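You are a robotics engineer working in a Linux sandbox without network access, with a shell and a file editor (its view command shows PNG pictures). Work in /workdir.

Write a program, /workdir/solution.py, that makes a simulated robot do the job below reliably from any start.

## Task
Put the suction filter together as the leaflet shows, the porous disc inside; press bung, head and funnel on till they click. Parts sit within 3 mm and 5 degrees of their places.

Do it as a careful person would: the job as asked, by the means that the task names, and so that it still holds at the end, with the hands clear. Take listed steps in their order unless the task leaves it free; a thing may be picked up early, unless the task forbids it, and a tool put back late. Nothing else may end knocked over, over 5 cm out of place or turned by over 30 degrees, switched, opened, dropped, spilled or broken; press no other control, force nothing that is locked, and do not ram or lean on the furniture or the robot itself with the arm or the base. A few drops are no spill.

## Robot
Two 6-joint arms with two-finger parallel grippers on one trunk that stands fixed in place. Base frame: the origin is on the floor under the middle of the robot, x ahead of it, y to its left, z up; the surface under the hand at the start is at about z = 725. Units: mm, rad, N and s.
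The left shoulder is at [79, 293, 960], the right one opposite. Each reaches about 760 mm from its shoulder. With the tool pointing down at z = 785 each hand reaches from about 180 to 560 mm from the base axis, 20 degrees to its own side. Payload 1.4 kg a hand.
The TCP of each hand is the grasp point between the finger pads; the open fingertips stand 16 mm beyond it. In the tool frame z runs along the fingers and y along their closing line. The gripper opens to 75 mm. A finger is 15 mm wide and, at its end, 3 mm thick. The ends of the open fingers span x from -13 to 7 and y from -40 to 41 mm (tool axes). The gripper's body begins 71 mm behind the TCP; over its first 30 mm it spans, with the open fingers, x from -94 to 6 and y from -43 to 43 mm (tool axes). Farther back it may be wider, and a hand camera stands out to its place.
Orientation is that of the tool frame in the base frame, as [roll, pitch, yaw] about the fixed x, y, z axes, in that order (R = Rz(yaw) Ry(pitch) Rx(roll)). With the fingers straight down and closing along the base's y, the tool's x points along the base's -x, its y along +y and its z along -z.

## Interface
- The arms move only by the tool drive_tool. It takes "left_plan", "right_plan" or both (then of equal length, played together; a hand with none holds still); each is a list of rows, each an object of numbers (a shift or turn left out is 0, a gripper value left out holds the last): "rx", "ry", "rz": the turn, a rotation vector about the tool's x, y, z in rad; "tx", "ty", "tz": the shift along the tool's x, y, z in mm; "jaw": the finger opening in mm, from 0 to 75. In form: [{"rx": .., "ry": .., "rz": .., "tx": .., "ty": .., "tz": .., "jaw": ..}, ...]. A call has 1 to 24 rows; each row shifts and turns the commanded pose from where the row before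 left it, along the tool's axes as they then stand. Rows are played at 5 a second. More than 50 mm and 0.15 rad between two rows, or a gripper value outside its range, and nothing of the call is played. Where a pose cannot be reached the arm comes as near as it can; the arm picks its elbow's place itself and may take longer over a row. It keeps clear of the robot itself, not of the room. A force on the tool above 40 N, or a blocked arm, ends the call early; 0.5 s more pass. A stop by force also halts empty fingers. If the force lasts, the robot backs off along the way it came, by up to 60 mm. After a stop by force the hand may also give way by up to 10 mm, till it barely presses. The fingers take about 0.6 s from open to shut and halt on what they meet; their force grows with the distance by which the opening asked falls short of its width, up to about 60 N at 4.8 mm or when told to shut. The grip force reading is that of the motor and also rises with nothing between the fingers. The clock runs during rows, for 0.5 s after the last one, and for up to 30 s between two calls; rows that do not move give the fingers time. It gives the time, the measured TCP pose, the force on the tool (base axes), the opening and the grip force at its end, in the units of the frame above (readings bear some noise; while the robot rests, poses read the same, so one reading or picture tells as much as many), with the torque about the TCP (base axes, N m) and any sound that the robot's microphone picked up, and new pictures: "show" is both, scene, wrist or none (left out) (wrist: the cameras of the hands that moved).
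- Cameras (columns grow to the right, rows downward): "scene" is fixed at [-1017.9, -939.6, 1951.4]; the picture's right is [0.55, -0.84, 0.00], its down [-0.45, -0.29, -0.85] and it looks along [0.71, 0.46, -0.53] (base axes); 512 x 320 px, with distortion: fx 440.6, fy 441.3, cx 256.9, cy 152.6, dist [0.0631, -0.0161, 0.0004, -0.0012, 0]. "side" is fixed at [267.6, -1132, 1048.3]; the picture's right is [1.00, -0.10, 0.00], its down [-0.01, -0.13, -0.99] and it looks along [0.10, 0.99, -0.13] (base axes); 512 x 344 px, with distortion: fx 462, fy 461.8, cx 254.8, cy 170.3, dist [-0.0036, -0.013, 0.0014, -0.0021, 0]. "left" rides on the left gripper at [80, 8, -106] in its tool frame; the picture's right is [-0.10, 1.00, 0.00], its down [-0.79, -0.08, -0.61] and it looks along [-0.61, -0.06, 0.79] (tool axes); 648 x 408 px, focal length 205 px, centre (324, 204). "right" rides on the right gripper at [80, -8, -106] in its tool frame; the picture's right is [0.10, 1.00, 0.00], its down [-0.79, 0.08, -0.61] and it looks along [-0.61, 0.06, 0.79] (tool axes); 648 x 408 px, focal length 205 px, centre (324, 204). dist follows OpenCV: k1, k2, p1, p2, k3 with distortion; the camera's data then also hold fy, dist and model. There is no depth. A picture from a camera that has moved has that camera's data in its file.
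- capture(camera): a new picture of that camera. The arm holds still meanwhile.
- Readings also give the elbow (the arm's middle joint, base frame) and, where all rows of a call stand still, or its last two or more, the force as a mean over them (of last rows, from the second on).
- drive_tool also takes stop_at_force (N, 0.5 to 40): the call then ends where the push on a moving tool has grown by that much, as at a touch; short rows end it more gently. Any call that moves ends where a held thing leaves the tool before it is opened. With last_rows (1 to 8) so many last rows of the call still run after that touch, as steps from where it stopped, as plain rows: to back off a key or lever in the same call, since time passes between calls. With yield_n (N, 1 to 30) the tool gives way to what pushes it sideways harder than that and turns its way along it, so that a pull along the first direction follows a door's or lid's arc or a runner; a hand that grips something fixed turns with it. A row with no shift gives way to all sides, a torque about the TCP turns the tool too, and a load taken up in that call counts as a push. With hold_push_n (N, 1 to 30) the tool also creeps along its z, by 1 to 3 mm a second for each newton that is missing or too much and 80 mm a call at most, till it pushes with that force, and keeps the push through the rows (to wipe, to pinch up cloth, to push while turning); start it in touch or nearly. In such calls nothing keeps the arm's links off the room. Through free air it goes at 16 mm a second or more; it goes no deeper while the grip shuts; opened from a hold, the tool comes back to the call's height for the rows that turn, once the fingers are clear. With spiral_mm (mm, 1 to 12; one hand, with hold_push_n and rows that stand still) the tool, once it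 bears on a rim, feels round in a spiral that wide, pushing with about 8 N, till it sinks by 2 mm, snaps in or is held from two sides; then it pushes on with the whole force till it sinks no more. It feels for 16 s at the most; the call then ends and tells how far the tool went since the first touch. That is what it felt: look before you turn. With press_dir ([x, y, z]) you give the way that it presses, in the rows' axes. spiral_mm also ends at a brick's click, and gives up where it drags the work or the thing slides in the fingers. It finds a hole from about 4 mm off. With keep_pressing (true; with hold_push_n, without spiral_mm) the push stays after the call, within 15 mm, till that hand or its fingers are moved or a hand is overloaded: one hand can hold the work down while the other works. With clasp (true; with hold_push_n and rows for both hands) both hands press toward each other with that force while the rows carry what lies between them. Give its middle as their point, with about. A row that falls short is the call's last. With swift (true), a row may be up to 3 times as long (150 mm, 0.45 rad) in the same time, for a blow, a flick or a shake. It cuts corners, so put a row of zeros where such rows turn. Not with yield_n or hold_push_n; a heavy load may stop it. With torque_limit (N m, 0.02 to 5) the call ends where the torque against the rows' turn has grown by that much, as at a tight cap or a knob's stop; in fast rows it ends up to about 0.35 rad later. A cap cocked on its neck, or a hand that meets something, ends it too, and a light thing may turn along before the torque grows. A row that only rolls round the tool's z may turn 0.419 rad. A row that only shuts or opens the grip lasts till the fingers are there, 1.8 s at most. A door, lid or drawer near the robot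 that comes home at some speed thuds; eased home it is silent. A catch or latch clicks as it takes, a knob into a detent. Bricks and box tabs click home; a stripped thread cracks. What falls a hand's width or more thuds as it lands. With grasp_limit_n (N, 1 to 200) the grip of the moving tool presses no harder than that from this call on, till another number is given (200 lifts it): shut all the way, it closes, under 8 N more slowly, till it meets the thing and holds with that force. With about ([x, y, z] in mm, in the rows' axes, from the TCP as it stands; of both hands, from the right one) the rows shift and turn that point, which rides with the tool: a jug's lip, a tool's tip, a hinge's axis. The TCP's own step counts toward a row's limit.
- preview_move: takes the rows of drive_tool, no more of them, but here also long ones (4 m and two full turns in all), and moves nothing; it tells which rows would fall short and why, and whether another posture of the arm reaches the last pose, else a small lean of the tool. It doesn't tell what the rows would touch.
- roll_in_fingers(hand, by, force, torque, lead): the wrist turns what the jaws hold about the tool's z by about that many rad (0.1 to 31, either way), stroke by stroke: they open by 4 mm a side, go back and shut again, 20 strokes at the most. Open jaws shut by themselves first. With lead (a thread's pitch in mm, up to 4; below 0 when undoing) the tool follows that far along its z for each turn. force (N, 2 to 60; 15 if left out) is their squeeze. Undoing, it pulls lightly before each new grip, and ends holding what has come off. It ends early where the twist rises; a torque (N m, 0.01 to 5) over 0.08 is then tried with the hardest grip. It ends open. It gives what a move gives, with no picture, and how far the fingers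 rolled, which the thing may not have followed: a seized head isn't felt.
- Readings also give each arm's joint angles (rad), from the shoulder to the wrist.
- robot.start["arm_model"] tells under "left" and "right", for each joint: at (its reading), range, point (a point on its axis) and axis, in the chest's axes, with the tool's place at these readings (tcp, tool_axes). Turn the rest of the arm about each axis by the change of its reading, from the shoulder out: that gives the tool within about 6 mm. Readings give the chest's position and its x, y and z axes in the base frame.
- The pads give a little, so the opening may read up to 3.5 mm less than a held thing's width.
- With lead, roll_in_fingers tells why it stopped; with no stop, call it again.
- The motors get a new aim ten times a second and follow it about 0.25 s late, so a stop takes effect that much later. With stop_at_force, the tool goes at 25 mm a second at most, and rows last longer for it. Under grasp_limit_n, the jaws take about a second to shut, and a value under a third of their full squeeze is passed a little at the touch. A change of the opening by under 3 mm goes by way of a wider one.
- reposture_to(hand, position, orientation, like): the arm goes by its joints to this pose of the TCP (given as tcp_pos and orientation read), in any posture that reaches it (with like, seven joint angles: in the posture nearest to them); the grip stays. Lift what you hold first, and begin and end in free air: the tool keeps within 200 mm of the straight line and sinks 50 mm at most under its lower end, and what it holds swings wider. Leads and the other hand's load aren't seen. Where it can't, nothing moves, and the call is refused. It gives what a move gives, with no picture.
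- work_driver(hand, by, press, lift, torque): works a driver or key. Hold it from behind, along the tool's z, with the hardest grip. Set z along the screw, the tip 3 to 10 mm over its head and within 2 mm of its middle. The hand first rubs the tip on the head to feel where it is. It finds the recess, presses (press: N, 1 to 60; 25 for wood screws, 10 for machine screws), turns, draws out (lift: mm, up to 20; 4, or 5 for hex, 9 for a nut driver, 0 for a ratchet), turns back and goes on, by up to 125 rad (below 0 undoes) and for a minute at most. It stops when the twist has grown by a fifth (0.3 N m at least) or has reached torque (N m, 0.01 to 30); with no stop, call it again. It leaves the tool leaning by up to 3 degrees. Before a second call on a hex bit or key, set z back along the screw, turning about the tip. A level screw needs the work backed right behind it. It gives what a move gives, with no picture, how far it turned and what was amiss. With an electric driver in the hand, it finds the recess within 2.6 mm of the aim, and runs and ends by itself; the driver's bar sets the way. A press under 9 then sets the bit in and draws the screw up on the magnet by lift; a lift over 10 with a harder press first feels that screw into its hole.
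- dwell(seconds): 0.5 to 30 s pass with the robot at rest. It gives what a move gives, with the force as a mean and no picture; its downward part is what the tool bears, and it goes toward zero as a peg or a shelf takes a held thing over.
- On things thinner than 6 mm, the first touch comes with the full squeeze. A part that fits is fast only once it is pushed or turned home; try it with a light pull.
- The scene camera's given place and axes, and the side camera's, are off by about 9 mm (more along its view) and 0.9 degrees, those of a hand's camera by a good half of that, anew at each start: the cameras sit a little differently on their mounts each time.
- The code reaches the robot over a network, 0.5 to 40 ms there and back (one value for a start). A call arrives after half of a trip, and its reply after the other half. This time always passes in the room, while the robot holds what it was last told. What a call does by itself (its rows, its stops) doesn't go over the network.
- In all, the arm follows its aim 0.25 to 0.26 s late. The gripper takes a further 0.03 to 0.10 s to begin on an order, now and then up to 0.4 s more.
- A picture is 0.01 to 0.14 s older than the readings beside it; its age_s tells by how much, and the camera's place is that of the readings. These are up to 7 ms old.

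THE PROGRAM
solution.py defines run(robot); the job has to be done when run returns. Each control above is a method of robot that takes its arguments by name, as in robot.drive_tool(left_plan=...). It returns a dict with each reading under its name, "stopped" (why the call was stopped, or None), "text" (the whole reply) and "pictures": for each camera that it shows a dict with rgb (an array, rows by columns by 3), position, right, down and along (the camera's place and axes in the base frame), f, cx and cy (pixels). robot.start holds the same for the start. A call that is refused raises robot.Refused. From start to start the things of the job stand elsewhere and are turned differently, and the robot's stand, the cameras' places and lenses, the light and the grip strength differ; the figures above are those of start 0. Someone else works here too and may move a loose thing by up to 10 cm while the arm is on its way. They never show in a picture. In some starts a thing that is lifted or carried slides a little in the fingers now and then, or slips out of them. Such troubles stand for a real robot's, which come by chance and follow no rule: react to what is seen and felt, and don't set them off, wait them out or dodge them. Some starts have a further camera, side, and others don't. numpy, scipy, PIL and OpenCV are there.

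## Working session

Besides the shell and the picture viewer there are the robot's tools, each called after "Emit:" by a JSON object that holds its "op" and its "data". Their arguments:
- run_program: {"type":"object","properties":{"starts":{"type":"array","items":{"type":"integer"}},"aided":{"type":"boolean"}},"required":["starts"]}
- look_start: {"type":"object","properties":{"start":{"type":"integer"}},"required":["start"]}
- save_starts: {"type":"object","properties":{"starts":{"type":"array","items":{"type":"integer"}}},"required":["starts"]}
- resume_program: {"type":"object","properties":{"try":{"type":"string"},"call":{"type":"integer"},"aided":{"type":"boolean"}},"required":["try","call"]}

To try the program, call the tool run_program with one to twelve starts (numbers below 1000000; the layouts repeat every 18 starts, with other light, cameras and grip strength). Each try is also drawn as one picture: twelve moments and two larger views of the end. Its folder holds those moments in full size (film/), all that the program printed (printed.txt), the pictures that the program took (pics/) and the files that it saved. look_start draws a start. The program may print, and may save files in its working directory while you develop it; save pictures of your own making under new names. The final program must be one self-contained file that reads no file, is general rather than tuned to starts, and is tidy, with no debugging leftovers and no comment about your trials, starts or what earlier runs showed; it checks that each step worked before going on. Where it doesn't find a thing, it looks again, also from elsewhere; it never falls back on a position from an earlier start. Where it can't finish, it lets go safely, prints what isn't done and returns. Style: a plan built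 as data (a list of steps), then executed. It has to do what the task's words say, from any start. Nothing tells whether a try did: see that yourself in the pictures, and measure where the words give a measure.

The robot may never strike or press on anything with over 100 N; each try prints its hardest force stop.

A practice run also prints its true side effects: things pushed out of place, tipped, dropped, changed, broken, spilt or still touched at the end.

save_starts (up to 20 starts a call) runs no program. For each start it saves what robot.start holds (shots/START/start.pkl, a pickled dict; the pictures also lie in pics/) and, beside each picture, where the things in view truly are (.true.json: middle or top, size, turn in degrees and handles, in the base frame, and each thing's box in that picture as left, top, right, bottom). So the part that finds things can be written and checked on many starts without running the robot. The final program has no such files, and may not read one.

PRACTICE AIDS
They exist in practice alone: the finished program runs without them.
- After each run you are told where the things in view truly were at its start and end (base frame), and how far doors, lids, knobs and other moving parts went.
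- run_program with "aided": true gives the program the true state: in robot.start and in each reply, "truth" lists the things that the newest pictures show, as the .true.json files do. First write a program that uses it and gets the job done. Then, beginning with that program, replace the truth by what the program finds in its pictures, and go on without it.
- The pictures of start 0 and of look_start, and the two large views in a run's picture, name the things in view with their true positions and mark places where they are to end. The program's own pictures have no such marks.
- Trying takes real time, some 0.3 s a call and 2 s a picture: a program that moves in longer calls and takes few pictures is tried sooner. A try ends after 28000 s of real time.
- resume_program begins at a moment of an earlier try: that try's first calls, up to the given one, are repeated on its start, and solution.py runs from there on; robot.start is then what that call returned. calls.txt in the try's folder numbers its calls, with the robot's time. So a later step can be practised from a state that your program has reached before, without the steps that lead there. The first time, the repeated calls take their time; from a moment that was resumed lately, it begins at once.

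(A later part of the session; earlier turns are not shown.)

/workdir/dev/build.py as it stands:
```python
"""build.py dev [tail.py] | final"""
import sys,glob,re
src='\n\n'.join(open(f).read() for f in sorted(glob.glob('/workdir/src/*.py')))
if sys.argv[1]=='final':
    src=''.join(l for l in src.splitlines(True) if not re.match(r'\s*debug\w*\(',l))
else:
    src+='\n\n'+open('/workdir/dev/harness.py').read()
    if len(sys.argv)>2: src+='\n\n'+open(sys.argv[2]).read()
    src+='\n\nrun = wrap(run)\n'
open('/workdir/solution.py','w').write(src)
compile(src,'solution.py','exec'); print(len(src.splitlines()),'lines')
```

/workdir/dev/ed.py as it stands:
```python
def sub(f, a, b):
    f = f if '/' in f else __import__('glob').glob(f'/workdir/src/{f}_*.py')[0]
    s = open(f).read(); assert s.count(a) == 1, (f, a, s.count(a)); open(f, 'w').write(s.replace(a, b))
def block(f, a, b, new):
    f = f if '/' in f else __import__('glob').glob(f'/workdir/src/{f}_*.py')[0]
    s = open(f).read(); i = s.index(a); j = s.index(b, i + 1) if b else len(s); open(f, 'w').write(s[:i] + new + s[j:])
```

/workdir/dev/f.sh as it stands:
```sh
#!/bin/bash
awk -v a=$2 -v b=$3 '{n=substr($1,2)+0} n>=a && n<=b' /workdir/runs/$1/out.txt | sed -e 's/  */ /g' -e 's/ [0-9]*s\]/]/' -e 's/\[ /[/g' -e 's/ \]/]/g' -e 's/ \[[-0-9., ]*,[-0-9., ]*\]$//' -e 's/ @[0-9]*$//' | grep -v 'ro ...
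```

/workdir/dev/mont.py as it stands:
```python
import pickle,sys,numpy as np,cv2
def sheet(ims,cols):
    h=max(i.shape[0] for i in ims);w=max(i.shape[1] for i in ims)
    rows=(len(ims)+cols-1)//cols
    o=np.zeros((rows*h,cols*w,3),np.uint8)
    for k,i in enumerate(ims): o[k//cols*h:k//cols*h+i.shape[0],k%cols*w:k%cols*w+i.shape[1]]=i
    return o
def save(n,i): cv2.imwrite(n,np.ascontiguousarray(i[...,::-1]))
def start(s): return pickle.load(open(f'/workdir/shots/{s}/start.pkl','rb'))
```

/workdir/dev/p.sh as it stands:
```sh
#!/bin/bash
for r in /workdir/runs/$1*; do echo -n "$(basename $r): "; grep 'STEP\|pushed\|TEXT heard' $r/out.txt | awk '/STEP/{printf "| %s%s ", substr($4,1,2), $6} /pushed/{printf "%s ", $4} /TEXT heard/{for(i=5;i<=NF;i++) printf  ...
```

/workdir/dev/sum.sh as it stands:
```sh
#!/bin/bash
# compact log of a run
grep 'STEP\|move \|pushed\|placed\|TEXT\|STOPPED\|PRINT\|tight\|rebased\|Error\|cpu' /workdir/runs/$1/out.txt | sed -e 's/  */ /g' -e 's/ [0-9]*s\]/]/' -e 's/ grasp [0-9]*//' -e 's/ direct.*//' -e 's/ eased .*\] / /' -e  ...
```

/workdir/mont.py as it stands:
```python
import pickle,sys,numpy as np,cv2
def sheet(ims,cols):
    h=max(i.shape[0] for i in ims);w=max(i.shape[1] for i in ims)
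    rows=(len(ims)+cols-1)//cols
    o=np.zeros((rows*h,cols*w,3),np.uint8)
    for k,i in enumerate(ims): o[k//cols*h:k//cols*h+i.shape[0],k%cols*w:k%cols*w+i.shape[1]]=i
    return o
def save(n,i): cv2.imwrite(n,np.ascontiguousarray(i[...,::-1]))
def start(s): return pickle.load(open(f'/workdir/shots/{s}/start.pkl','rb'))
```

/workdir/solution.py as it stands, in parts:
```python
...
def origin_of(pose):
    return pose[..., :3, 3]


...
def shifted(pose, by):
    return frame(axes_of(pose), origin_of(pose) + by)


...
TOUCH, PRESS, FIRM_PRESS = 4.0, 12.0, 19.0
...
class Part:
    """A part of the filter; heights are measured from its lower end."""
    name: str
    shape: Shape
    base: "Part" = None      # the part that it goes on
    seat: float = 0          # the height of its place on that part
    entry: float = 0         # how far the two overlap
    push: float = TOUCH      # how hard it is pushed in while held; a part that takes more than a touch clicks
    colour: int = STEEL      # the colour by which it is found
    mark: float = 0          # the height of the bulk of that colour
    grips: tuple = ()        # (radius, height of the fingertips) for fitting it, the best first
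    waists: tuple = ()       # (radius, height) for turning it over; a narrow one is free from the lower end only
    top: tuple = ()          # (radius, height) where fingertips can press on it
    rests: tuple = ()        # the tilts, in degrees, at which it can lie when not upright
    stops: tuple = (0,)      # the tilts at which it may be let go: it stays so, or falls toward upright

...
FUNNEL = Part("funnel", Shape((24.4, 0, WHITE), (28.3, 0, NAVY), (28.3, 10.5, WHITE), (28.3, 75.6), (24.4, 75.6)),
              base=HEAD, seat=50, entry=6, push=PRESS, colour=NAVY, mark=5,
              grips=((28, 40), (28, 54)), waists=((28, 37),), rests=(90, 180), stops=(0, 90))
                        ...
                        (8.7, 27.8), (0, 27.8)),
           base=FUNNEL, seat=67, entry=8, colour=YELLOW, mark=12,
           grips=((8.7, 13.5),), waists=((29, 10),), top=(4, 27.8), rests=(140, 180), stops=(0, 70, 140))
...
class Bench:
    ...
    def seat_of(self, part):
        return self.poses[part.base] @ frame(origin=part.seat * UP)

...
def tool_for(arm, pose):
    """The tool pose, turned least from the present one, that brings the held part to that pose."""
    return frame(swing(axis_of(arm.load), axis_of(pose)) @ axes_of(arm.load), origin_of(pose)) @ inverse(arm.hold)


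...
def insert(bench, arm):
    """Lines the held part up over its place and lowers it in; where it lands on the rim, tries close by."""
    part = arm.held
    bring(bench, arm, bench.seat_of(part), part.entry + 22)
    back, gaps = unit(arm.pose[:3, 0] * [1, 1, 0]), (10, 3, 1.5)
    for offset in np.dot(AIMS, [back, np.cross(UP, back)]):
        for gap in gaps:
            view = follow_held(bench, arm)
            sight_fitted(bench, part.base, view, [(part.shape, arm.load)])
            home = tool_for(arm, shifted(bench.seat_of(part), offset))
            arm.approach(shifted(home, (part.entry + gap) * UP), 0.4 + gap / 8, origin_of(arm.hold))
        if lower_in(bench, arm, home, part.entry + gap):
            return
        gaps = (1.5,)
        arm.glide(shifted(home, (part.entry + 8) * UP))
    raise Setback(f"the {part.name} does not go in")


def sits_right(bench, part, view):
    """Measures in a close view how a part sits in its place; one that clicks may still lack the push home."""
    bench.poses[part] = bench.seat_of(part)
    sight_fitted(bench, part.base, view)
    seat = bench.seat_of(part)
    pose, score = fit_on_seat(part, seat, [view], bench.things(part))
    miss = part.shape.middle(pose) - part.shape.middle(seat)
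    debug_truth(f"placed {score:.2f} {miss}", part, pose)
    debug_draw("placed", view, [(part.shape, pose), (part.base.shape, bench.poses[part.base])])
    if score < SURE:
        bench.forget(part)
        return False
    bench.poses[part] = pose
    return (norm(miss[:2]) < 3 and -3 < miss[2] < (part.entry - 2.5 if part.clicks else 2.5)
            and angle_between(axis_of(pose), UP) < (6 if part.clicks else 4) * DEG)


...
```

```bash
cd /workdir && cat src/d_arm.py src/f_grasps.py
```

```text
# -------------------------------------------------------------------------------------------------- arms

STILL = {"tx": 0.0}
ROW_KEYS = ("rx", "ry", "rz", "tx", "ty", "tz")

PAD = np.array([-1.5, 0.0, 10.0])
FINGERTIP = np.array([[5.3, 0.0, 17.5], [-7.3, 0.0, 16.5]])
OVER_ALL = 115.0
HOVER = 45.0
WRIST_STIFFNESS = 14000.0  # N mm for a radian
GIVE = 0.13                # mm for a newton by which the tool stays above its reading


def hand_bulk(jaw, side):
    """Balls (x, y, z, radius) in tool axes that stand for the hand; far from the fingertips they have a margin."""
    balls = []
    for z in (16, 10, 3, -4, -12, -22, -32, -42, -52, -62):
        far, thickness = np.interp(z, [-62, -41, 16], [-90, -55, -7.3]), np.interp(z, [-52, -12, 16], [25, 7.5, 3])
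        balls += [(x, sign * (jaw / 2 + y), z, 0.08 * (16 - z)) for sign in (-1, 1) for y in (0, thickness)
                  for x in np.linspace(5.3, far, 2 + int(-far / 20))]
    balls += [(x, y, -88, 25) for x in (-78, -44, -10) for y in (-30, 0, 30)]
    balls += [(-44, 0, -130, 42), (-44, 0, -170, 45), (90, 9 * side, -120, 22), (92, 9 * side, -150, 18),
              (45, 5 * side, -150, 25)]
    return np.array(balls, float)


def camera_pose(picture):
    axes = np.array([picture["right"], picture["down"], picture["along"]]).T
    return frame(turn(rotvec_of(axes)), picture["position"])


def rows_through(poses, pace):
    """Rows that lead evenly through the poses, with at most pace mm, or a like turn, in each."""
    poses = np.array(poses)
    legs = change_between(poses[:-1], poses[1:])
    marks = np.r_[0, np.cumsum(np.maximum(norm(legs[:, 3:]), 280 * norm(legs[:, :3])) + 1e-6)]
    places = np.interp(np.linspace(0, marks[-1], int(np.ceil(marks[-1] / pace)) + 1), marks, np.arange(len(marks)))
    leg = np.minimum(places.astype(int), len(legs) - 1)
    stops = nudged(poses[leg], legs[leg] * (places - leg)[:, None])
    steps = change_between(frame(), inverse(stops[:-1]) @ stops[1:])
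    return [dict(zip(ROW_KEYS, step.tolist())) for step in steps]


class Arm:
    """Moves one hand, and looks through its camera, in the board's frame."""

    def __init__(self, robot, name, sounds):
        self.robot, self.name, self.sounds = robot, name, sounds
        self.side = 1 if name == "left" else -1
        self.chain = Chain(robot.start["arm_model"][name], robot.start["chest position"])
        self.calibration = Calibration(self.chain)
        self.note(robot.start)
        self.mount = self.nominal_mount = inverse(self.read) @ camera_pose(robot.start["pictures"][name])
        self.aim = self.read          # the pose that the motors were last told
        self.lead = np.zeros(3)       # how far that has to lie beyond a goal, for the joints' friction
        self.trim = frame()           # what the last picture adds to the calibration
        self.gap = WIDE_OPEN          # how far the fingers have room to open
        self.held = self.hold = None  # the part in the fingers, and its pose in the tool's frame

    def note(self, reply):
        self.reply = reply
        axes = Rotation.from_euler("xyz", reply[f"{self.name}_orientation"]).as_matrix()
        self.read = frame(axes, reply[f"{self.name}_tcp_pos"])
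        self.jaw = reply[f"{self.name}_grip_width"]
        self.force = np.array(reply.get(f"{self.name}_mean force", reply[f"{self.name}_wrist_force"]))
        self.sounds += re.findall("snap|click|pop", str(reply.get("heard")))

    @property
    def pose(self):
        return self.calibration.true_pose(self.read) @ self.trim

    @property
    def load(self):
        """The pose of the held part."""
        return self.pose @ self.hold

    def bulk(self, tools, joints, jaw):
        """Centres and radii of balls that stand for the hand, wrist and forearm at these tool poses and joints."""
        hand, (_, _, elbow, wrist, motor, _) = hand_bulk(jaw, self.side), self.chain.points
        links = self.chain.links(joints)
        stand = tools @ inverse(links[5] @ self.chain.tool)
        centres = [carry(tools, hand[:, :3]), carry(stand @ links[2], np.linspace(elbow, wrist, 5)[1:]),
                   carry(stand @ links[3], np.array([motor, motor + 30 * self.chain.axes[4]]))]
        return np.concatenate(centres, -2), np.r_[hand[:, 3], [45] * 6]

    def raised(self, pose, height, inward=0.0):
        """The tool pose lifted to at least that height and, by a share, toward the middle of the board;
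        where the arm can't reach that, the tool leans outward."""
        x, _, z = origin_of(pose)
        pose = shifted(pose, [-inward * x, 0, max(height - z, 0)])
        outward = unit((origin_of(pose) - carry(self.calibration.base, self.chain.points[:1])[0]) * [1, 1, 0])
        options = frame(turn(np.arange(0, 61, 3)[:, None] * DEG * np.cross(outward, UP)) @ axes_of(pose),
                        origin_of(pose))
        return options[np.argmax(self.chain.solve(self.calibration.read_pose(options))[1] > 0.05)]

    def play(self, rows, **options):
        for first in range(0, len(rows), 24):
            self.note(self.robot.drive_tool(**{f"{self.name}_plan": rows[first:first + 24]}, **options))
            if self.reply["stopped"] or "out of reach" in self.reply["text"]:
                self.aim = self.read
                raise Setback(f"the {self.name} arm was stopped ({self.reply['stopped'] or 'out of reach'})")

    def open(self, gap):
        self.gap = gap
        if abs(self.jaw - gap) > 1:
            self.play([{"jaw": float(min(self.jaw + 7, gap))}, {"jaw": float(gap)}])

    def grip(self, width, force):
        """Shuts the fingers; tells whether they hold something of that width."""
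        self.play([{"jaw": 0.0}], grasp_limit_n=force)
        debug("gripped", self.jaw, width, self.reply[self.name + "_grip_force"], self.force)
        return abs(self.jaw - width + 2) < 5

    def reaches(self, reads):
        """Whether the robot says that it can go through these read poses."""
        rows = rows_through([self.aim, *reads], 20)
        if len(rows) > 24:
            rows = rows_through([self.aim, *reads], 20 * len(rows) / 23.5)
        try:
            return "fall short" not in self.robot.preview_move(**{f"{self.name}_plan": rows})["text"]
        except self.robot.Refused:
            return False

    def steer(self, *legs):
        """Leads the commanded pose along legs, each (read poses, pace), and lets the arm come to rest."""
        rows = []
        for reads, pace in legs:
            rows += rows_through([self.aim, *reads], pace)
            self.aim = reads[-1]
        self.play(rows + [STILL] * 2)

    def travel(self, reads):
        """A long move through free air."""
        self.lead = np.zeros(3)
        self.steer((reads, 20 if self.held else 35))
        if norm(origin_of(self.aim) - origin_of(self.read)) > 9:
            debug("rebased", origin_of(self.aim) - origin_of(self.read), self.force)
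            self.aim = self.read

    def read_for(self, pose):
        read = self.calibration.read_pose(pose @ inverse(self.trim))
        if self.chain.solve(read)[1] < 0.01:
            raise Setback(f"the {self.name} arm does not reach far enough")
        return read

    def braced(self, read, bearing):
        """The read pose with the wrist's soft joints turned so that it bears straight down with that force."""
        joints = self.chain.solve(read)[0]
        turned = self.calibration.true_pose(self.chain.forward(joints + 1e-3 * np.eye(4, 6, 3)))
        heights = carry(turned, PAD[None])[:, 0, 2]
        joints[3:] -= bearing * (heights[:3] - heights[3]) / 1e-3 / WRIST_STIFFNESS
        return self.chain.forward(np.clip(joints, *self.chain.limits.T))

    def glide(self, pose, descent=0.0, bearing=0.0):
        """A short and slow move, which may end with a descent of that length or bear on something."""
        aim = self.braced(shifted(self.read_for(pose), self.lead), bearing)
        above = shifted(aim, descent * UP)
        pace = np.clip(norm(origin_of(above) - origin_of(self.aim)) / 4, 2, 8)
        self.steer(([above], pace), ([aim], 1.5))

    def circle(self, pose, radius, bearing):
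        """Goes once round a pose in a level circle, bearing on something, and ends in the middle."""
        middle = self.braced(shifted(self.read_for(pose), self.lead), bearing)
        ring = shifted(middle, radius * tilted(90, 8))
        self.steer(([middle, *ring, ring[0], middle], radius / 2))

    def approach(self, pose, tolerance, point=PAD):
        """Glides to a pose, and makes up for what the soft joints leave that point of the tool off its place.

        It always arrives from above, so that the joints' friction acts the same way each time."""
        for correction in range(4):
            self.glide(pose, 3)
            miss = (carry(self.read_for(pose), point[None]) - carry(self.read, point[None]))[0]
            debug("   miss", miss, self.lead, self.force)
            if self.force[2] > 9:
                raise Setback(f"the {self.name} hand has met something")
            if norm(miss * [1, 1, 0.5]) < tolerance or correction == 3:
                return
            self.lead = np.clip(self.lead + 0.7 * miss, -6, 6)

    def snapshot(self):
        """A new view, its camera placed as the robot reads it."""
        self.play([STILL] * 2, show="wrist")
        picture = self.reply["pictures"][self.name]
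        read = frame(axes_of(camera_pose(picture) @ inverse(self.nominal_mount)), origin_of(self.read))
        view = View(picture, read, self.jaw, self.side)
        view.camera = read @ self.nominal_mount
        return view

    def learn(self, view):
        """Places a view's camera by the board's outline, and improves the calibration with it."""
        view.set_mount(self.mount)
        view.sighting = sight_board(view, *self.calibration.predict(view.read, self.mount))
        if view.sighting:
            self.calibration.learn(view.read, self.mount, view.sighting)
        self.place(view)
        return view

    def place(self, view):
        view.camera = blend_sighting(self.calibration.true_pose(view.read) @ self.mount, Calibration.JITTER,
                                     view.sighting)

    def look(self):
        view = self.learn(self.snapshot())
        self.trim = inverse(self.calibration.true_pose(self.read)) @ view.tool
        return view
# ------------------------------------------------------------------------------------------------ grasps

SPINS = frame(turn(np.arange(0, 360, 10)[:, None] * DEG * UP))
REGRASP_COST = 7.0
PRESS_HOVER = 32.0


@dataclass
class Move:
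    """A part is taken by this arm, in this tool pose, and put down in this pose, or fitted if there is none."""
    arm: Arm
    tool: np.ndarray
    width: float
    jaw: float
    stop: np.ndarray = None


def lifted(tools, height):
    """Tool poses moved up as steeply as the open fingers can slide past a thing between them."""
    closing = tools[..., :3, 1]
    return shifted(tools, height * unit(UP - closing * closing[..., 2:]))


def from_above(lean, height, centre):
    """The tool pose with that lean (degrees), its fingertips at that height and a point of it on the z axis."""
    axes = pointing_down(0, lean * DEG)
    return frame(axes, (height - ((FINGERTIP - centre) @ axes[2]).min()) * UP - axes @ centre)


def grasps_of(part):
    """Tool poses in the part's frame, the widths held, and how ill each suits the fitting of the part."""
    grasps = [(from_above(lean, height, PAD), 2 * radius, 1.5 * rank + ((lean - 12) / 16) ** 2)
              for rank, (radius, height) in enumerate(part.grips) for lean in range(-30, 61, 5)]
    for radius, height in part.waists:
        free = 180 if radius > part.shape.radius - 1 else 53
        grasps += [(frame(axes, height * UP - axes @ PAD), 2 * radius, np.inf)
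                   for axes in pointing_down(0, np.arange(180 - free, 180 + free, 7.5) * DEG)]
    return [np.array(column) for column in zip(*grasps)]


def stances(bench, arm, part, pose, grasps, jaws, rise=HOVER):
    """For each grasp of the part in that pose: the cost, and the tool pose, of the best way round its axis."""
    tools = pose @ SPINS[:, None] @ grasps
    steepness = angle_between(axis_of(tools), -UP)
    costs = np.where((steepness < 68 * DEG) & (abs(tools[..., 2, 1]) < 0.45), steepness ** 2, np.inf)
    for height in (rise, 0, 14):
        live = np.nonzero(np.isfinite(costs))
        if not len(live[0]):
            break
        poses = lifted(tools[live], height)
        joints, slack = arm.chain.solve(arm.calibration.read_pose(poses))
        room = np.zeros(len(poses))
        for jaw in np.unique(jaws):
            chosen = (slack > 0.07) & (jaws[live[1]] == jaw)
            if chosen.any():
                room[chosen] = bench.clearance(arm, poses[chosen], joints[chosen], jaw, part)
        strain = 0.15 / np.maximum(slack, 0.07) + 0.1 * joints[:, 5] ** 2
        costs[live] += np.where(room > 2.5, strain + 8 / np.maximum(room, 2.5), np.inf)
    for failed_arm, failed in bench.failed_tools:
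        miss = change_between(failed, tools)
        costs += 3.0 * (failed_arm is arm) * (norm(miss[..., :3]) < 12 * DEG) * (norm(miss[..., 3:]) < 25)
    return costs.min(0), tools[costs.argmin(0), np.arange(len(grasps))]


def seat_stances(bench, arm, part, grasps, jaws):
    above = shifted(bench.seat_of(part), 6 * UP)
    return stances(bench, arm, part, above, grasps, jaws, rise=max(part.entry + 12, 25))


def free_spots(bench, part):
    """Places where the part may be put down, on level ground with room around it."""
    spots = GROUND[::3, ::3].reshape(-1, 3)
    around = spots[:, None] + 32 * tilted(90, 8)
    spots = spots[np.ptp(ground_height(around), axis=1) == 0]
    room = np.min([shape.distance(pose, spots + 25 * UP) for shape, pose in bench.things(part)], 0)
    room = np.minimum(room, box_distance(spots[:, :2], FOOT_AT[:2], FOOT_HALF) + 15)
    merit = np.minimum(room, 90) - norm((carry(bench.board, spots) - [370, 0, 0]) * [0.35, 0.15, 0])
    merit[room < 55] = -np.inf
    for _ in range(3):
        spot = spots[merit.argmax()]
        yield spot
        merit[norm(spots - spot) < 130] = -np.inf


def stops_for(bench, part):
    """Poses in which the part may be put down."""
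    return [part.shape.resting(spot, axis) for spot in free_spots(bench, part)
            for tilt in part.stops for axis in tilted(tilt, 6)]


def choose_move(bench, part):
    """The best way to take the part, and where to put it down if it can't be fitted as it is then held."""
    grasps, widths, unfitness = grasps_of(part)
    for play in (18, 8):
        jaws = np.minimum(widths + play, WIDE_OPEN)
        taking, tools = map(np.array, zip(*(stances(bench, arm, part, bench.poses[part], grasps, jaws)
                                            for arm in bench.arms)))
        fitting = unfitness + [seat_stances(bench, arm, part, grasps, jaws)[0] for arm in bench.arms]
        stops, onward = [None], fitting[None]
        if (taking + fitting).min() > taking.min() + fitting.min() + REGRASP_COST:
            stops += stops_for(bench, part)
            handling = np.array([[stances(bench, arm, part, stop, grasps, jaws)[0] + 1 - stop[2, 2]
                                  for arm in bench.arms] for stop in stops[1:]]) / 2
            for _ in range(3):
                lying = (handling + onward.min(0)).min((1, 2), keepdims=True)
                onward = np.vstack([fitting[None], handling + lying + REGRASP_COST])
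        total = taking + onward.min(0)
        side, grasp = np.unravel_index(total.argmin(), total.shape)
        debug("move", part.name, side, "lean", np.round(np.arctan2(grasps[grasp, 0, 2], -grasps[grasp, 2, 2]) / DEG), "grasp", grasp, "costs", taking[side, grasp].round(1), fitting[side, grasp].round(1), total.min().round(1), "direct", (taking + fitting).min(1))
        if np.isfinite(total.min()):
            return Move(bench.arms[side], tools[side, grasp], widths[grasp], jaws[grasp],
                        stops[onward[:, side, grasp].argmin()])
    bench.look_at(part.shape.middle(bench.poses[part]))
    bench.forget(part)
    raise Setback(f"no hand can get at the {part.name}")


def choose_press(bench, part):
    """The best arm and tool pose, and the opening, with which to press on a fitted part."""
    radius, height = part.top or part.grips[-1]
    leans = np.arange(0, 51, 5)
    touches = np.array([from_above(lean, height, FINGERTIP[0] if lean and part.top else PAD) for lean in leans])
    jaws = np.full(len(leans), 2 * radius - 3 if part.top else WIDE_OPEN)
    costs, tools = map(np.array, zip(*(stances(bench, arm, part, bench.poses[part], touches, jaws, PRESS_HOVER)
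                                       for arm in bench.arms)))
    costs += ((leans - 10) / 12) ** 2 + [[norm(origin_of(arm.pose) - FOOT_AT) / 200] for arm in bench.arms]
    if not np.isfinite(costs.min()):
        raise Setback(f"no hand can press on the {part.name}")
    side, lean = np.unravel_index(costs.argmin(), costs.shape)
    return bench.arms[side], tools[side, lean], jaws[lean]
```

```bash
cd /workdir && cat > /tmp/e.py <<'EOF'
from ed import *
sub('c', '''    push: float = TOUCH      # how hard''', '''    play: float = 0          # how far it may be moved on its seat to bring it nearer to the filter's axis
    push: float = TOUCH      # how hard''')
sub('c', "base=FUNNEL, seat=67, entry=8, colour", "base=FUNNEL, seat=67, entry=8, play=0.7, colour")
sub('g', '''            home = tool_for(arm, shifted(bench.seat_of(part), offset))
''', '''            seat = bench.seat_of(part)
            centring = np.clip(origin_of(part.place - seat), -part.play, part.play) * [1, 1, 0]
            home = tool_for(arm, shifted(seat, centring + offset))
''')
EOF
PYTHONPATH=dev python /tmp/e.py && python dev/build.py final && python dev/lint.py && cp solution.py /tmp/final_backup.py && python dev/build.py dev && python dev/mock.py '[0]' 2>&1 | tail -5
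```

```text
1735 lines
[]
1810 lines
== 0
The suction filter is put together.
  on ['foot', 'bung', 'head', 'disc', 'funnel', 'lid'] 4 hits 0 calls 221 t 310 cpu 29
```

Emit:
{"op": "run_program", "data": {"starts": [3000,3001,3002,3003,3004,3005,3006,3007,3008,3009,3010,3011]}}

```text
start 3000: the program ran to its end; ended at 460 s after 279 calls; force stops 0; side effects: none; picture: runs/035_start3000/film.png
truly, at the start (base frame, mm): porous disc middle [294.0, 190.0, 731.0], turned 90.0 degrees; funnel lid middle [276.0, 75.0, 739.0], turned 113.0 degrees; rubber bung middle [330.0, 296.0, 747.0], turned -34.0 degrees; filter head middle [423.0, -172.0, 753.0], turned 61.0 degrees; filter funnel middle [521.0, 325.0, 770.0], turned 30.0 degrees; filter set board middle [430.0, 90.0, 743.0], turned -90.0 degrees; suction foot middle [457.0, 90.0, 762.0], turned -90.0 degrees
truly, at the end (base frame, mm): porous disc middle [456.0, 90.0, 832.0], turned -29.0 degrees; funnel lid middle [455.0, 90.0, 907.0], turned 153.0 degrees; rubber bung middle [455.0, 90.0, 790.0], turned -25.0 degrees; filter head middle [455.0, 90.0, 804.0], turned 90.0 degrees; filter funnel middle [456.0, 90.0, 864.0], turned 0.0 degrees; folded teal t-shirt middle [424.0, -469.0, 754.0], turned -89.0 degrees; folded teal t-shirt middle [441.0, -464.0, 734.0], turned -91.0 degrees; suction foot middle [457.0, 90.0, 762.0], turned -90.0 degrees; filter set board middle [430.0, 90.0, 743.0], turned -90.0 degrees
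The suction filter is put together.

start 3001: the program ran to its end; ended at 440 s after 266 calls; force stops 0; side effects: none; picture: runs/035_start3001/film.png
truly, at the start (base frame, mm): porous disc middle [297.0, 137.0, 735.0], turned 133.0 degrees; funnel lid middle [351.0, -165.0, 747.0], turned -143.0 degrees; rubber bung middle [507.0, 217.0, 747.0], turned 104.0 degrees; filter head middle [317.0, -70.0, 761.0], turned -163.0 degrees; filter funnel middle [447.0, 108.0, 770.0], turned 77.0 degrees; suction foot middle [457.0, -10.0, 762.0], turned -90.0 degrees; filter set board middle [430.0, -10.0, 743.0], turned -90.0 degrees
truly, at the end (base frame, mm): porous disc middle [456.0, -10.0, 832.0], turned 43.0 degrees; funnel lid middle [456.0, -11.0, 907.0], turned -143.0 degrees; rubber bung middle [455.0, -10.0, 790.0], turned 145.0 degrees; filter head middle [456.0, -10.0, 804.0], turned 168.0 degrees; filter funnel middle [456.0, -10.0, 864.0], turned 84.0 degrees; folded teal t-shirt middle [424.0, -569.0, 754.0], turned -89.0 degrees; folded teal t-shirt middle [441.0, -564.0, 734.0], turned -91.0 degrees
The bung is no longer where it was.
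Could not put the bung into the foot this time: something has been moved.
The suction filter is put together.

start 3002: the program ran to its end; ended at 431 s after 263 calls; force stops 0; side effects: none; picture: runs/035_start3002/film.png
truly, at the start (base frame, mm): porous disc middle [321.0, 113.0, 739.0], turned 100.0 degrees; funnel lid middle [375.0, -312.0, 747.0], turned 14.0 degrees; rubber bung middle [395.0, 132.0, 747.0], turned 132.0 degrees; filter head middle [469.0, 83.0, 761.0], turned 174.0 degrees; filter funnel middle [318.0, -136.0, 770.0], turned -85.0 degrees; suction foot middle [457.0, -110.0, 762.0], turned -90.0 degrees; filter set board middle [430.0, -110.0, 743.0], turned -90.0 degrees
truly, at the end (base frame, mm): porous disc middle [455.0, -111.0, 832.0], turned 61.0 degrees; funnel lid middle [455.0, -111.0, 907.0], turned 34.0 degrees; rubber bung middle [455.0, -110.0, 790.0], turned 111.0 degrees; filter head middle [455.0, -110.0, 804.0], turned 163.0 degrees; filter funnel middle [455.0, -110.0, 864.0], turned -104.0 degrees; folded teal t-shirt middle [424.0, -669.0, 754.0], turned -89.0 degrees; folded teal t-shirt middle [441.0, -664.0, 734.0], turned -91.0 degrees; filter set board middle [430.0, -110.0, 743.0], turned -90.0 degrees; suction foot middle [457.0, -110.0, 762.0], turned -90.0 degrees
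The suction filter is put together.

start 3003: the program ran to its end; ended at 388 s after 242 calls; force stops 0; side effects: none; picture: runs/035_start3003/film.png
truly, at the start (base frame, mm): porous disc middle [446.0, 183.0, 739.0], turned 177.0 degrees; funnel lid middle [334.0, -184.0, 747.0], turned 66.0 degrees; rubber bung middle [493.0, -28.0, 747.0], turned 180.0 degrees; filter head middle [273.0, -304.0, 761.0], turned -155.0 degrees; filter funnel middle [243.0, -61.0, 767.0], turned 82.0 degrees; suction foot middle [407.0, -60.0, 762.0], turned -90.0 degrees; filter set board middle [380.0, -60.0, 743.0], turned -90.0 degrees; suction filter leaflet middle [677.0, -110.0, 858.0], turned -89.0 degrees
truly, at the end (base frame, mm): porous disc middle [406.0, -59.0, 832.0], turned 157.0 degrees; funnel lid middle [405.0, -59.0, 907.0], turned 67.0 degrees; rubber bung middle [405.0, -60.0, 790.0], turned -161.0 degrees; filter head middle [406.0, -60.0, 804.0], turned 176.0 degrees; filter funnel middle [406.0, -60.0, 864.0], turned 171.0 degrees; folded teal t-shirt middle [374.0, -619.0, 754.0], turned -89.0 degrees; folded teal t-shirt middle [391.0, -614.0, 734.0], turned -91.0 degrees; suction foot middle [407.0, -60.0, 762.0], turned -90.0 degrees; filter set board middle [380.0, -60.0, 743.0], turned -90.0 degrees
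The suction filter is put together.

start 3004: the program ran to its end; ended at 458 s after 277 calls; force stops 0; side effects: none; picture: runs/035_start3004/film.png
truly, at the start (base frame, mm): porous disc middle [396.0, 94.0, 735.0], turned 117.0 degrees; funnel lid middle [389.0, -87.0, 739.0], turned -175.0 degrees; rubber bung middle [464.0, -86.0, 747.0], turned 9.0 degrees; filter head middle [377.0, -304.0, 753.0], turned 161.0 degrees; filter funnel middle [560.0, 134.0, 770.0], turned 47.0 degrees; filter set board middle [530.0, -60.0, 743.0], turned -90.0 degrees; suction foot middle [557.0, -60.0, 762.0], turned -90.0 degrees
truly, at the end (base frame, mm): porous disc middle [555.0, -60.0, 832.0], turned 121.0 degrees; funnel lid middle [555.0, -60.0, 907.0], turned -175.0 degrees; rubber bung middle [555.0, -60.0, 790.0], turned 8.0 degrees; filter head middle [556.0, -60.0, 804.0], turned 152.0 degrees; filter funnel middle [556.0, -60.0, 864.0], turned 28.0 degrees; folded teal t-shirt middle [524.0, -619.0, 754.0], turned -89.0 degrees; folded teal t-shirt middle [541.0, -614.0, 734.0], turned -91.0 degrees
The suction filter is put together.

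start 3005: the program ran to its end; ended at 494 s after 291 calls; force stops 0; side effects: none; picture: runs/035_start3005/film.png
truly, at the start (base frame, mm): porous disc middle [517.0, -17.0, 731.0], turned -144.0 degrees; funnel lid middle [376.0, -270.0, 745.0], turned 95.0 degrees; rubber bung middle [229.0, 96.0, 746.0], turned -100.0 degrees; filter head middle [255.0, -74.0, 753.0], turned -134.0 degrees; filter funnel middle [450.0, 181.0, 770.0], turned 78.0 degrees; suction foot middle [407.0, -10.0, 762.0], turned -90.0 degrees; filter set board middle [380.0, -10.0, 743.0], turned -90.0 degrees; suction filter leaflet middle [651.0, 27.0, 858.0], turned -91.0 degrees
truly, at the end (base frame, mm): porous disc middle [405.0, -10.0, 832.0], turned -124.0 degrees; funnel lid middle [406.0, -9.0, 907.0], turned 172.0 degrees; rubber bung middle [405.0, -10.0, 790.0], turned -1.0 degrees; filter head middle [406.0, -10.0, 804.0], turned 176.0 degrees; filter funnel middle [406.0, -10.0, 864.0], turned 57.0 degrees; folded teal t-shirt middle [374.0, -569.0, 754.0], turned -89.0 degrees; folded teal t-shirt middle [391.0, -564.0, 734.0], turned -91.0 degrees
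The suction filter is put together.

start 3006: the program ran to its end; ended at 432 s after 261 calls; force stops 0; side effects: none; picture: runs/035_start3006/film.png
truly, at the start (base frame, mm): porous disc middle [286.0, -27.0, 731.0], turned 170.0 degrees; funnel lid middle [364.0, -186.0, 747.0], turned 78.0 degrees; rubber bung middle [484.0, 229.0, 747.0], turned -126.0 degrees; filter head middle [535.0, -143.0, 761.0], turned 152.0 degrees; filter funnel middle [299.0, 176.0, 768.0], turned 101.0 degrees; suction foot middle [457.0, 40.0, 762.0], turned -90.0 degrees; filter set board middle [430.0, 40.0, 743.0], turned -90.0 degrees; suction filter leaflet middle [729.0, -30.0, 858.0], turned -93.0 degrees
truly, at the end (base frame, mm): porous disc middle [455.0, 40.0, 833.0], turned -180.0 degrees; funnel lid middle [454.0, 40.0, 908.0], turned 68.0 degrees; rubber bung middle [455.0, 40.0, 790.0], turned -155.0 degrees; filter head middle [455.0, 40.0, 805.0], turned -168.0 degrees; filter funnel middle [455.0, 40.0, 864.0], turned 151.0 degrees; folded teal t-shirt middle [424.0, -519.0, 754.0], turned -89.0 degrees; folded teal t-shirt middle [441.0, -514.0, 734.0], turned -91.0 degrees
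The suction filter is put together.

start 3007: the program ran to its end; ended at 419 s after 260 calls; force stops 0; side effects: none; picture: runs/035_start3007/film.png
truly, at the start (base frame, mm): porous disc middle [515.0, 267.0, 731.0], turned 90.0 degrees; funnel lid middle [323.0, -108.0, 747.0], turned 50.0 degrees; rubber bung middle [354.0, 148.0, 747.0], turned 89.0 degrees; filter head middle [351.0, -259.0, 761.0], turned -160.0 degrees; filter funnel middle [561.0, 29.0, 768.0], turned 2.0 degrees; suction foot middle [457.0, -10.0, 762.0], turned -90.0 degrees; filter set board middle [430.0, -10.0, 743.0], turned -90.0 degrees
truly, at the end (base frame, mm): porous disc middle [456.0, -10.0, 832.0], turned 109.0 degrees; funnel lid middle [456.0, -10.0, 907.0], turned 41.0 degrees; rubber bung middle [455.0, -10.0, 790.0], turned 52.0 degrees; filter head middle [455.0, -10.0, 804.0], turned -139.0 degrees; filter funnel middle [456.0, -10.0, 864.0], turned -18.0 degrees; folded teal t-shirt middle [424.0, -569.0, 754.0], turned -89.0 degrees; folded teal t-shirt middle [441.0, -564.0, 734.0], turned -91.0 degrees
The bung is no longer where it was.
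Could not put the bung into the foot this time: something has been moved.
The suction filter is put together.

start 3008: the program ran to its end; ended at 406 s after 247 calls; force stops 0; side effects: none; picture: runs/035_start3008/film.png
truly, at the start (base frame, mm): porous disc middle [226.0, 34.0, 731.0], turned -64.0 degrees; funnel lid middle [249.0, -237.0, 744.0], turned 54.0 degrees; rubber bung middle [477.0, 237.0, 739.0], turned -180.0 degrees; filter head middle [468.0, 83.0, 761.0], turned -137.0 degrees; filter funnel middle [274.0, -123.0, 770.0], turned 62.0 degrees; suction foot middle [407.0, -60.0, 762.0], turned -90.0 degrees; filter set board middle [380.0, -60.0, 743.0], turned -90.0 degrees; suction filter leaflet middle [665.0, 24.0, 858.0], turned -90.0 degrees
truly, at the end (base frame, mm): porous disc middle [406.0, -60.0, 832.0], turned -123.0 degrees; funnel lid middle [406.0, -60.0, 907.0], turned 163.0 degrees; rubber bung middle [405.0, -60.0, 790.0], turned 150.0 degrees; filter head middle [405.0, -60.0, 804.0], turned -156.0 degrees; filter funnel middle [405.0, -60.0, 864.0], turned 33.0 degrees; folded teal t-shirt middle [374.0, -619.0, 754.0], turned -89.0 degrees; folded teal t-shirt middle [391.0, -614.0, 734.0], turned -91.0 degrees; suction foot middle [407.0, -60.0, 762.0], turned -90.0 degrees; filter set board middle [380.0, -60.0, 743.0], turned -90.0 degrees
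The suction filter is put together.

start 3009: the program ran to its end; ended at 475 s after 284 calls; force stops 0; side effects: none; picture: runs/035_start3009/film.png
truly, at the start (base frame, mm): porous disc middle [233.0, 133.0, 731.0], turned 70.0 degrees; funnel lid middle [315.0, -282.0, 747.0], turned 150.0 degrees; rubber bung middle [400.0, 55.0, 747.0], turned 158.0 degrees; filter head middle [455.0, -230.0, 761.0], turned -164.0 degrees; filter funnel middle [226.0, -75.0, 762.0], turned 8.0 degrees; suction foot middle [407.0, -60.0, 762.0], turned -90.0 degrees; filter set board middle [380.0, -60.0, 743.0], turned -90.0 degrees; suction filter leaflet middle [658.0, -128.0, 858.0], turned -87.0 degrees
truly, at the end (base frame, mm): porous disc middle [405.0, -60.0, 832.0], turned -30.0 degrees; funnel lid middle [405.0, -60.0, 907.0], turned 141.0 degrees; rubber bung middle [405.0, -60.0, 790.0], turned 139.0 degrees; filter head middle [405.0, -60.0, 804.0], turned -85.0 degrees; filter funnel middle [405.0, -60.0, 864.0], turned 167.0 degrees; folded teal t-shirt middle [374.0, -619.0, 754.0], turned -89.0 degrees; folded teal t-shirt middle [391.0, -614.0, 734.0], turned -91.0 degrees; suction foot middle [407.0, -60.0, 762.0], turned -90.0 degrees; filter set board middle [380.0, -60.0, 743.0], turned -90.0 degrees
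Could not lay the disc into the head this time: the left hand has met something.
The suction filter is put together.

start 3010: the program ran to its end; ended at 428 s after 258 calls; force stops 0; side effects: none; picture: runs/035_start3010/film.png
truly, at the start (base frame, mm): porous disc middle [479.0, 214.0, 739.0], turned -143.0 degrees; funnel lid middle [249.0, 118.0, 744.0], turned -87.0 degrees; rubber bung middle [276.0, 4.0, 747.0], turned -167.0 degrees; filter head middle [429.0, -197.0, 761.0], turned 31.0 degrees; filter funnel middle [364.0, 260.0, 767.0], turned -132.0 degrees; suction foot middle [407.0, -10.0, 762.0], turned -90.0 degrees; filter set board middle [380.0, -10.0, 743.0], turned -90.0 degrees; suction filter leaflet middle [655.0, -74.0, 858.0], turned -80.0 degrees
truly, at the end (base frame, mm): porous disc middle [406.0, -10.0, 833.0], turned -163.0 degrees; funnel lid middle [405.0, -10.0, 908.0], turned 151.0 degrees; rubber bung middle [405.0, -10.0, 790.0], turned 164.0 degrees; filter head middle [406.0, -10.0, 805.0], turned 11.0 degrees; filter funnel middle [406.0, -10.0, 864.0], turned 159.0 degrees; folded teal t-shirt middle [374.0, -569.0, 754.0], turned -89.0 degrees; folded teal t-shirt middle [391.0, -564.0, 734.0], turned -91.0 degrees
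The suction filter is put together.

start 3011: the program ran to its end; ended at 461 s after 280 calls; force stops 0; side effects: none; picture: runs/035_start3011/film.png
truly, at the start (base frame, mm): porous disc middle [406.0, 99.0, 739.0], turned 175.0 degrees; funnel lid middle [387.0, -61.0, 747.0], turned 180.0 degrees; rubber bung middle [623.0, 267.0, 744.0], turned -80.0 degrees; filter head middle [551.0, -162.0, 761.0], turned 34.0 degrees; filter funnel middle [412.0, 250.0, 770.0], turned -13.0 degrees; filter set board middle [480.0, 40.0, 743.0], turned -90.0 degrees; suction foot middle [507.0, 40.0, 762.0], turned -90.0 degrees; suction filter leaflet middle [737.0, -17.0, 858.0], turned -85.0 degrees
truly, at the end (base frame, mm): porous disc middle [506.0, 40.0, 832.0], turned 176.0 degrees; funnel lid middle [506.0, 40.0, 907.0], turned -161.0 degrees; rubber bung middle [505.0, 40.0, 790.0], turned -120.0 degrees; filter head middle [506.0, 40.0, 804.0], turned 25.0 degrees; filter funnel middle [506.0, 40.0, 864.0], turned -34.0 degrees; folded teal t-shirt middle [474.0, -519.0, 754.0], turned -89.0 degrees; folded teal t-shirt middle [491.0, -514.0, 734.0], turned -91.0 degrees
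The suction filter is put together.
```

```bash
cd /workdir && dev/p.sh 035; dev/sum.sh 035_start3009 170 | sed -n 1,60p
```

```text
035_start3000: | pubung 5.0 | prbung S -0.1 | puhead S -0.1 | ladisc 4.2 | pufunnel S P -0.0 | prfunnel S 2.5 | pulid 1.9  
035_start3001: | pubung | pubung 3.8 | prbung S 0.5 | puhead S -0.6 | ladisc 2.8 | pufunnel SP S -0.6 | pulid 1.4  
035_start3002: | pubung 1.1 | prbung S 0.4 | puhead S -0.4 | ladisc 1.6 | pufunnel SP S -0.4 | pulid 1.7  
035_start3003: | pubung 4.3 | prbung S 0.2 | puhead S 0.0 | ladisc 2.9 | pufunnel S -0.6 | pulid 0.9  
035_start3004: | pubung 4.4 | prbung S 0.1 | puhead S -0.9 | ladisc P S 1.8 | pufunnel SP S -0.4 | pulid 0.5  
035_start3005: | pubung -0.7 | pubung 3.7 | prbung S -0.2 | puhead S -0.5 | ladisc 1.7 | pufunnel SP S -0.2 | pulid 1.6  
035_start3006: | pubung 3.9 | prbung S 0.2 | puhead S 0.3 | ladisc 3.4 | pufunnel 4.6 SP S 0.0 | pulid 1.6  
035_start3007: | pubung | pubung 5.0 | prbung S -0.2 | puhead S -0.3 | ladisc 4.4 | pufunnel SP S -0.4 | pulid 1.7  
035_start3008: | pubung 3.0 | prbung S 0.3 | puhead S 0.3 | ladisc 3.0 | pufunnel S 0.5 | pulid 0.5  
035_start3009: | pubung 5.0 | prbung S -0.2 | puhead S -0.8 | ladisc | ladisc 2.5 | pufunnel S -1.0 | pulid 1.7  
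035_start3010: | pubung 4.4 | prbung S -0.3 | puhead S 1.0 | ladisc 4.3 | pufunnel S -0.4 | pulid 1.2  
035_start3011: | pubung -0.3 | pubung 2.3 | prbung S 0.5 | puhead S 0.6 | ladisc 1.8 | pufunnel S 0.2 | pulid 1.7  
[0] STEP find the foot 1
[22] STEP put the bung into the foot 1
[22] move bung 1 lean 20.0 costs 2.4 2.8 5.2
[63] pushed 5.0 0
[66] placed 0.93 [-0.99 -0.15 2.18] bung [24.84 -0.79 66.64] tilt 0.5 [0.48 0.1 ] 
[66] STEP press the bung on till it clicks 1
[79] snap
[79] pushed -0.2 1
[80] STEP put the head into the bung 1
[80] move head 1 lean 15.0 costs 1.9 2.0 3.8
[127] snap
[128] pushed -0.8 2
[131] placed 0.87 [ 1.31 1.96 -0.26] head [25.34 1.01 79.19] tilt 0.3 [-0.28 -0.04] 
[131] STEP lay the disc into the head 1
[131] move disc 0 lean -20.0 costs 3.4 9.2 12.6
[145] PRINT Could not lay the disc into the head this time: the left hand has met something.
[145] STEP lay the disc into the head 2
[145] move disc 0 lean -30.0 costs inf 11.8 inf
[145] move disc 0 lean -15.0 costs 5.1 10.0 15.2
[183] pushed 2.5 2
[193] placed 0.88 [-0.09 -0.87 0.24] disc [ 25.09 -0.46 107.38] tilt 0.3 [-0.13 -0.29] 
[193] STEP put the funnel on the head 1
[194] move funnel 1 lean -10.0 costs 2.3 5.8 8.1
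[233] snap
[234] pushed -1.0 3
[241] placed 0.82 [ 0.05 -0.07 -1.52] funnel [ 25.38 -0.09 137.91] tilt 0.5 [0.43 0.13] 
[241] STEP put the lid on the funnel 1
[242] move lid 1 lean 15.0 costs 2.1 2.6 4.8
[279] pushed 1.7 3
[282] placed 1.10 [-0.32 0.34 0.19] lid [ 24.47 0.23 182.58] tilt 0.5 [0.45 0.04] 
[282] STEP take the hands away 1
[284] PRINT The suction filter is put together.
[284] cpu 30.526279384
```

```bash
cd /workdir && dev/f.sh 035_start3009 131 162; sed -n 138,150p runs/035_start3009/calls.txt | cut -c1-220; cat dev/pic.py; ls runs/035_start3009/film
```

```text
[131] base bung [24.03 -0.95 64.35] tilt 0.0 [-0. -0.] 
[131] STEP lay the disc into the head 1
[131] move disc 0 lean -20.0 grasp 2 costs 3.4 9.2 12.6 direct [12.63 12.87]
[136] refit 0.82 disc [-146.61 192.89 5.59] tilt 0.0 [-0. 0.] 
[140] miss [0.73 -1.9 -1.79] [0. 0. 0.] [-0.68 0.08 1.23]
[141] miss [0.24 -1.23 -0.09] [0.51 -1.33 -1.25] [-1.45 1.06 1.63]
[142] refit 0.84 disc [-146.99 192.41 2.35] tilt 3.4 [-2.32 2.54] 
[143] miss [1.09 -0.92 0.06] [0.51 -1.33 -1.25] [0.84 -0.23 0.11]
[144] refit 0.80 disc [-146.84 191.9 1.43] tilt 9.6 [-5.39 7.86] 
[145] miss [1.76 -1.65 -2.73] [0.51 -1.33 -1.25] [1.37 -1.09 11.05]
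[145] PRINT Could not lay the disc into the head this time: the left hand has met something.
[145] STEP lay the disc into the head 2
[145] move disc 0 lean -30.0 grasp 0 costs inf 11.8 inf direct [inf inf]
[145] move disc 0 lean -15.0 grasp 22 costs 5.1 10.0 15.2 direct [15.17 inf]
[149] refit 0.77 disc [-146.39 190.01 0.67] tilt 11.9 [-5.98 10.18] 
[153] miss [1.17 -1.22 -0.92] [0. 0. 0.] [-1.15 0.49 1.]
[154] refit 0.55 disc [-146.52 190.26 0.08] tilt 6.6 [-3.13 5.74] 
[155] miss [-0.26 1.29 -0.72] [0. 0. 0.] [-0.79 0.89 0.86]
[156] refit 0.53 disc [-147.28 190.89 1.82] tilt 4.7 [-1.05 4.57] 
[157] miss [-0.17 0.64 -0.99] [0. 0. 0.] [-1.15 1.46 1.25]
[158] gripped 38.8 40 21.6 [-0.13 0.33 1.14]
[160] held disc [-148.51 191.36 20.75] tilt 5.0 [-0.83 4.91] 
138 224.3 s preview_move
139 225.7 s drive_tool
140 228.2 s drive_tool
141 230.2 s drive_tool
142 231.1 s drive_tool
143 233.8 s drive_tool
144 234.7 s drive_tool
145 239.5 s drive_tool
146 241.7 s preview_move
147 244.5 s drive_tool
148 245.8 s drive_tool
149 246.8 s drive_tool
150 248.1 s drive_tool
import pickle,sys,numpy as np,cv2
f=open(f'/workdir/runs/{sys.argv[1]}/log.pkl','rb'); n=0; ims=[]; want=[int(x) for x in sys.argv[2:]]
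while n<=max(want):
    name,k,r=pickle.load(f)
    if n in want:
        for c,p in (r.get('pictures') or {}).items():
            if c in('left','right'):
                im=np.ascontiguousarray(np.array(p['rgb'])[::-1,::-1,::-1]); cv2.putText(im,str(n),(5,20),0,.6,(0,255,255),2); ims.append(im)
    n+=1
while len(ims)%2: ims.append(ims[0]*0)
cv2.imwrite('/workdir/v/a.png',np.vstack([np.hstack(ims[i:i+2]) for i in range(0,len(ims),2)]))
00_0s.png
01_24s.png
02_57s.png
03_82s.png
04_107s.png
05_137s.png
06_163s.png
07_205s.png
08_257s.png
09_323s.png
10_403s.png
11_475s.png
```

```bash
cd /workdir && cat dev/sh.py; python dev/sh.py c 3 'runs/035_start3009/d136_refit.jpg' 'runs/035_start3009/d14[0-9]_refit.jpg' 'runs/035_start3009/d15[0-9]_refit.jpg'
```

```text
import sys,glob
from mont import *
fs=[f for a in sys.argv[3:] for f in sorted(glob.glob(a))]
mode=sys.argv[1]; ims=[]
for f in fs:
    im=cv2.imread(f)[...,::-1]
    if f.endswith('png') and im.shape[1]==648: im=cv2.resize(im[::-1,::-1],None,fx=2,fy=2,interpolation=cv2.INTER_CUBIC)
    if mode=='c': im=im[280:680,448:848]
    elif mode=='f': im=cv2.resize(im,None,fx=.5,fy=.5,interpolation=cv2.INTER_AREA)
    im=np.ascontiguousarray(im); cv2.putText(im,f.split('start')[-1],(2,12),0,.45,(255,255,0),1); ims.append(im)
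save('/workdir/v/a.png',sheet(ims,int(sys.argv[2])))
```

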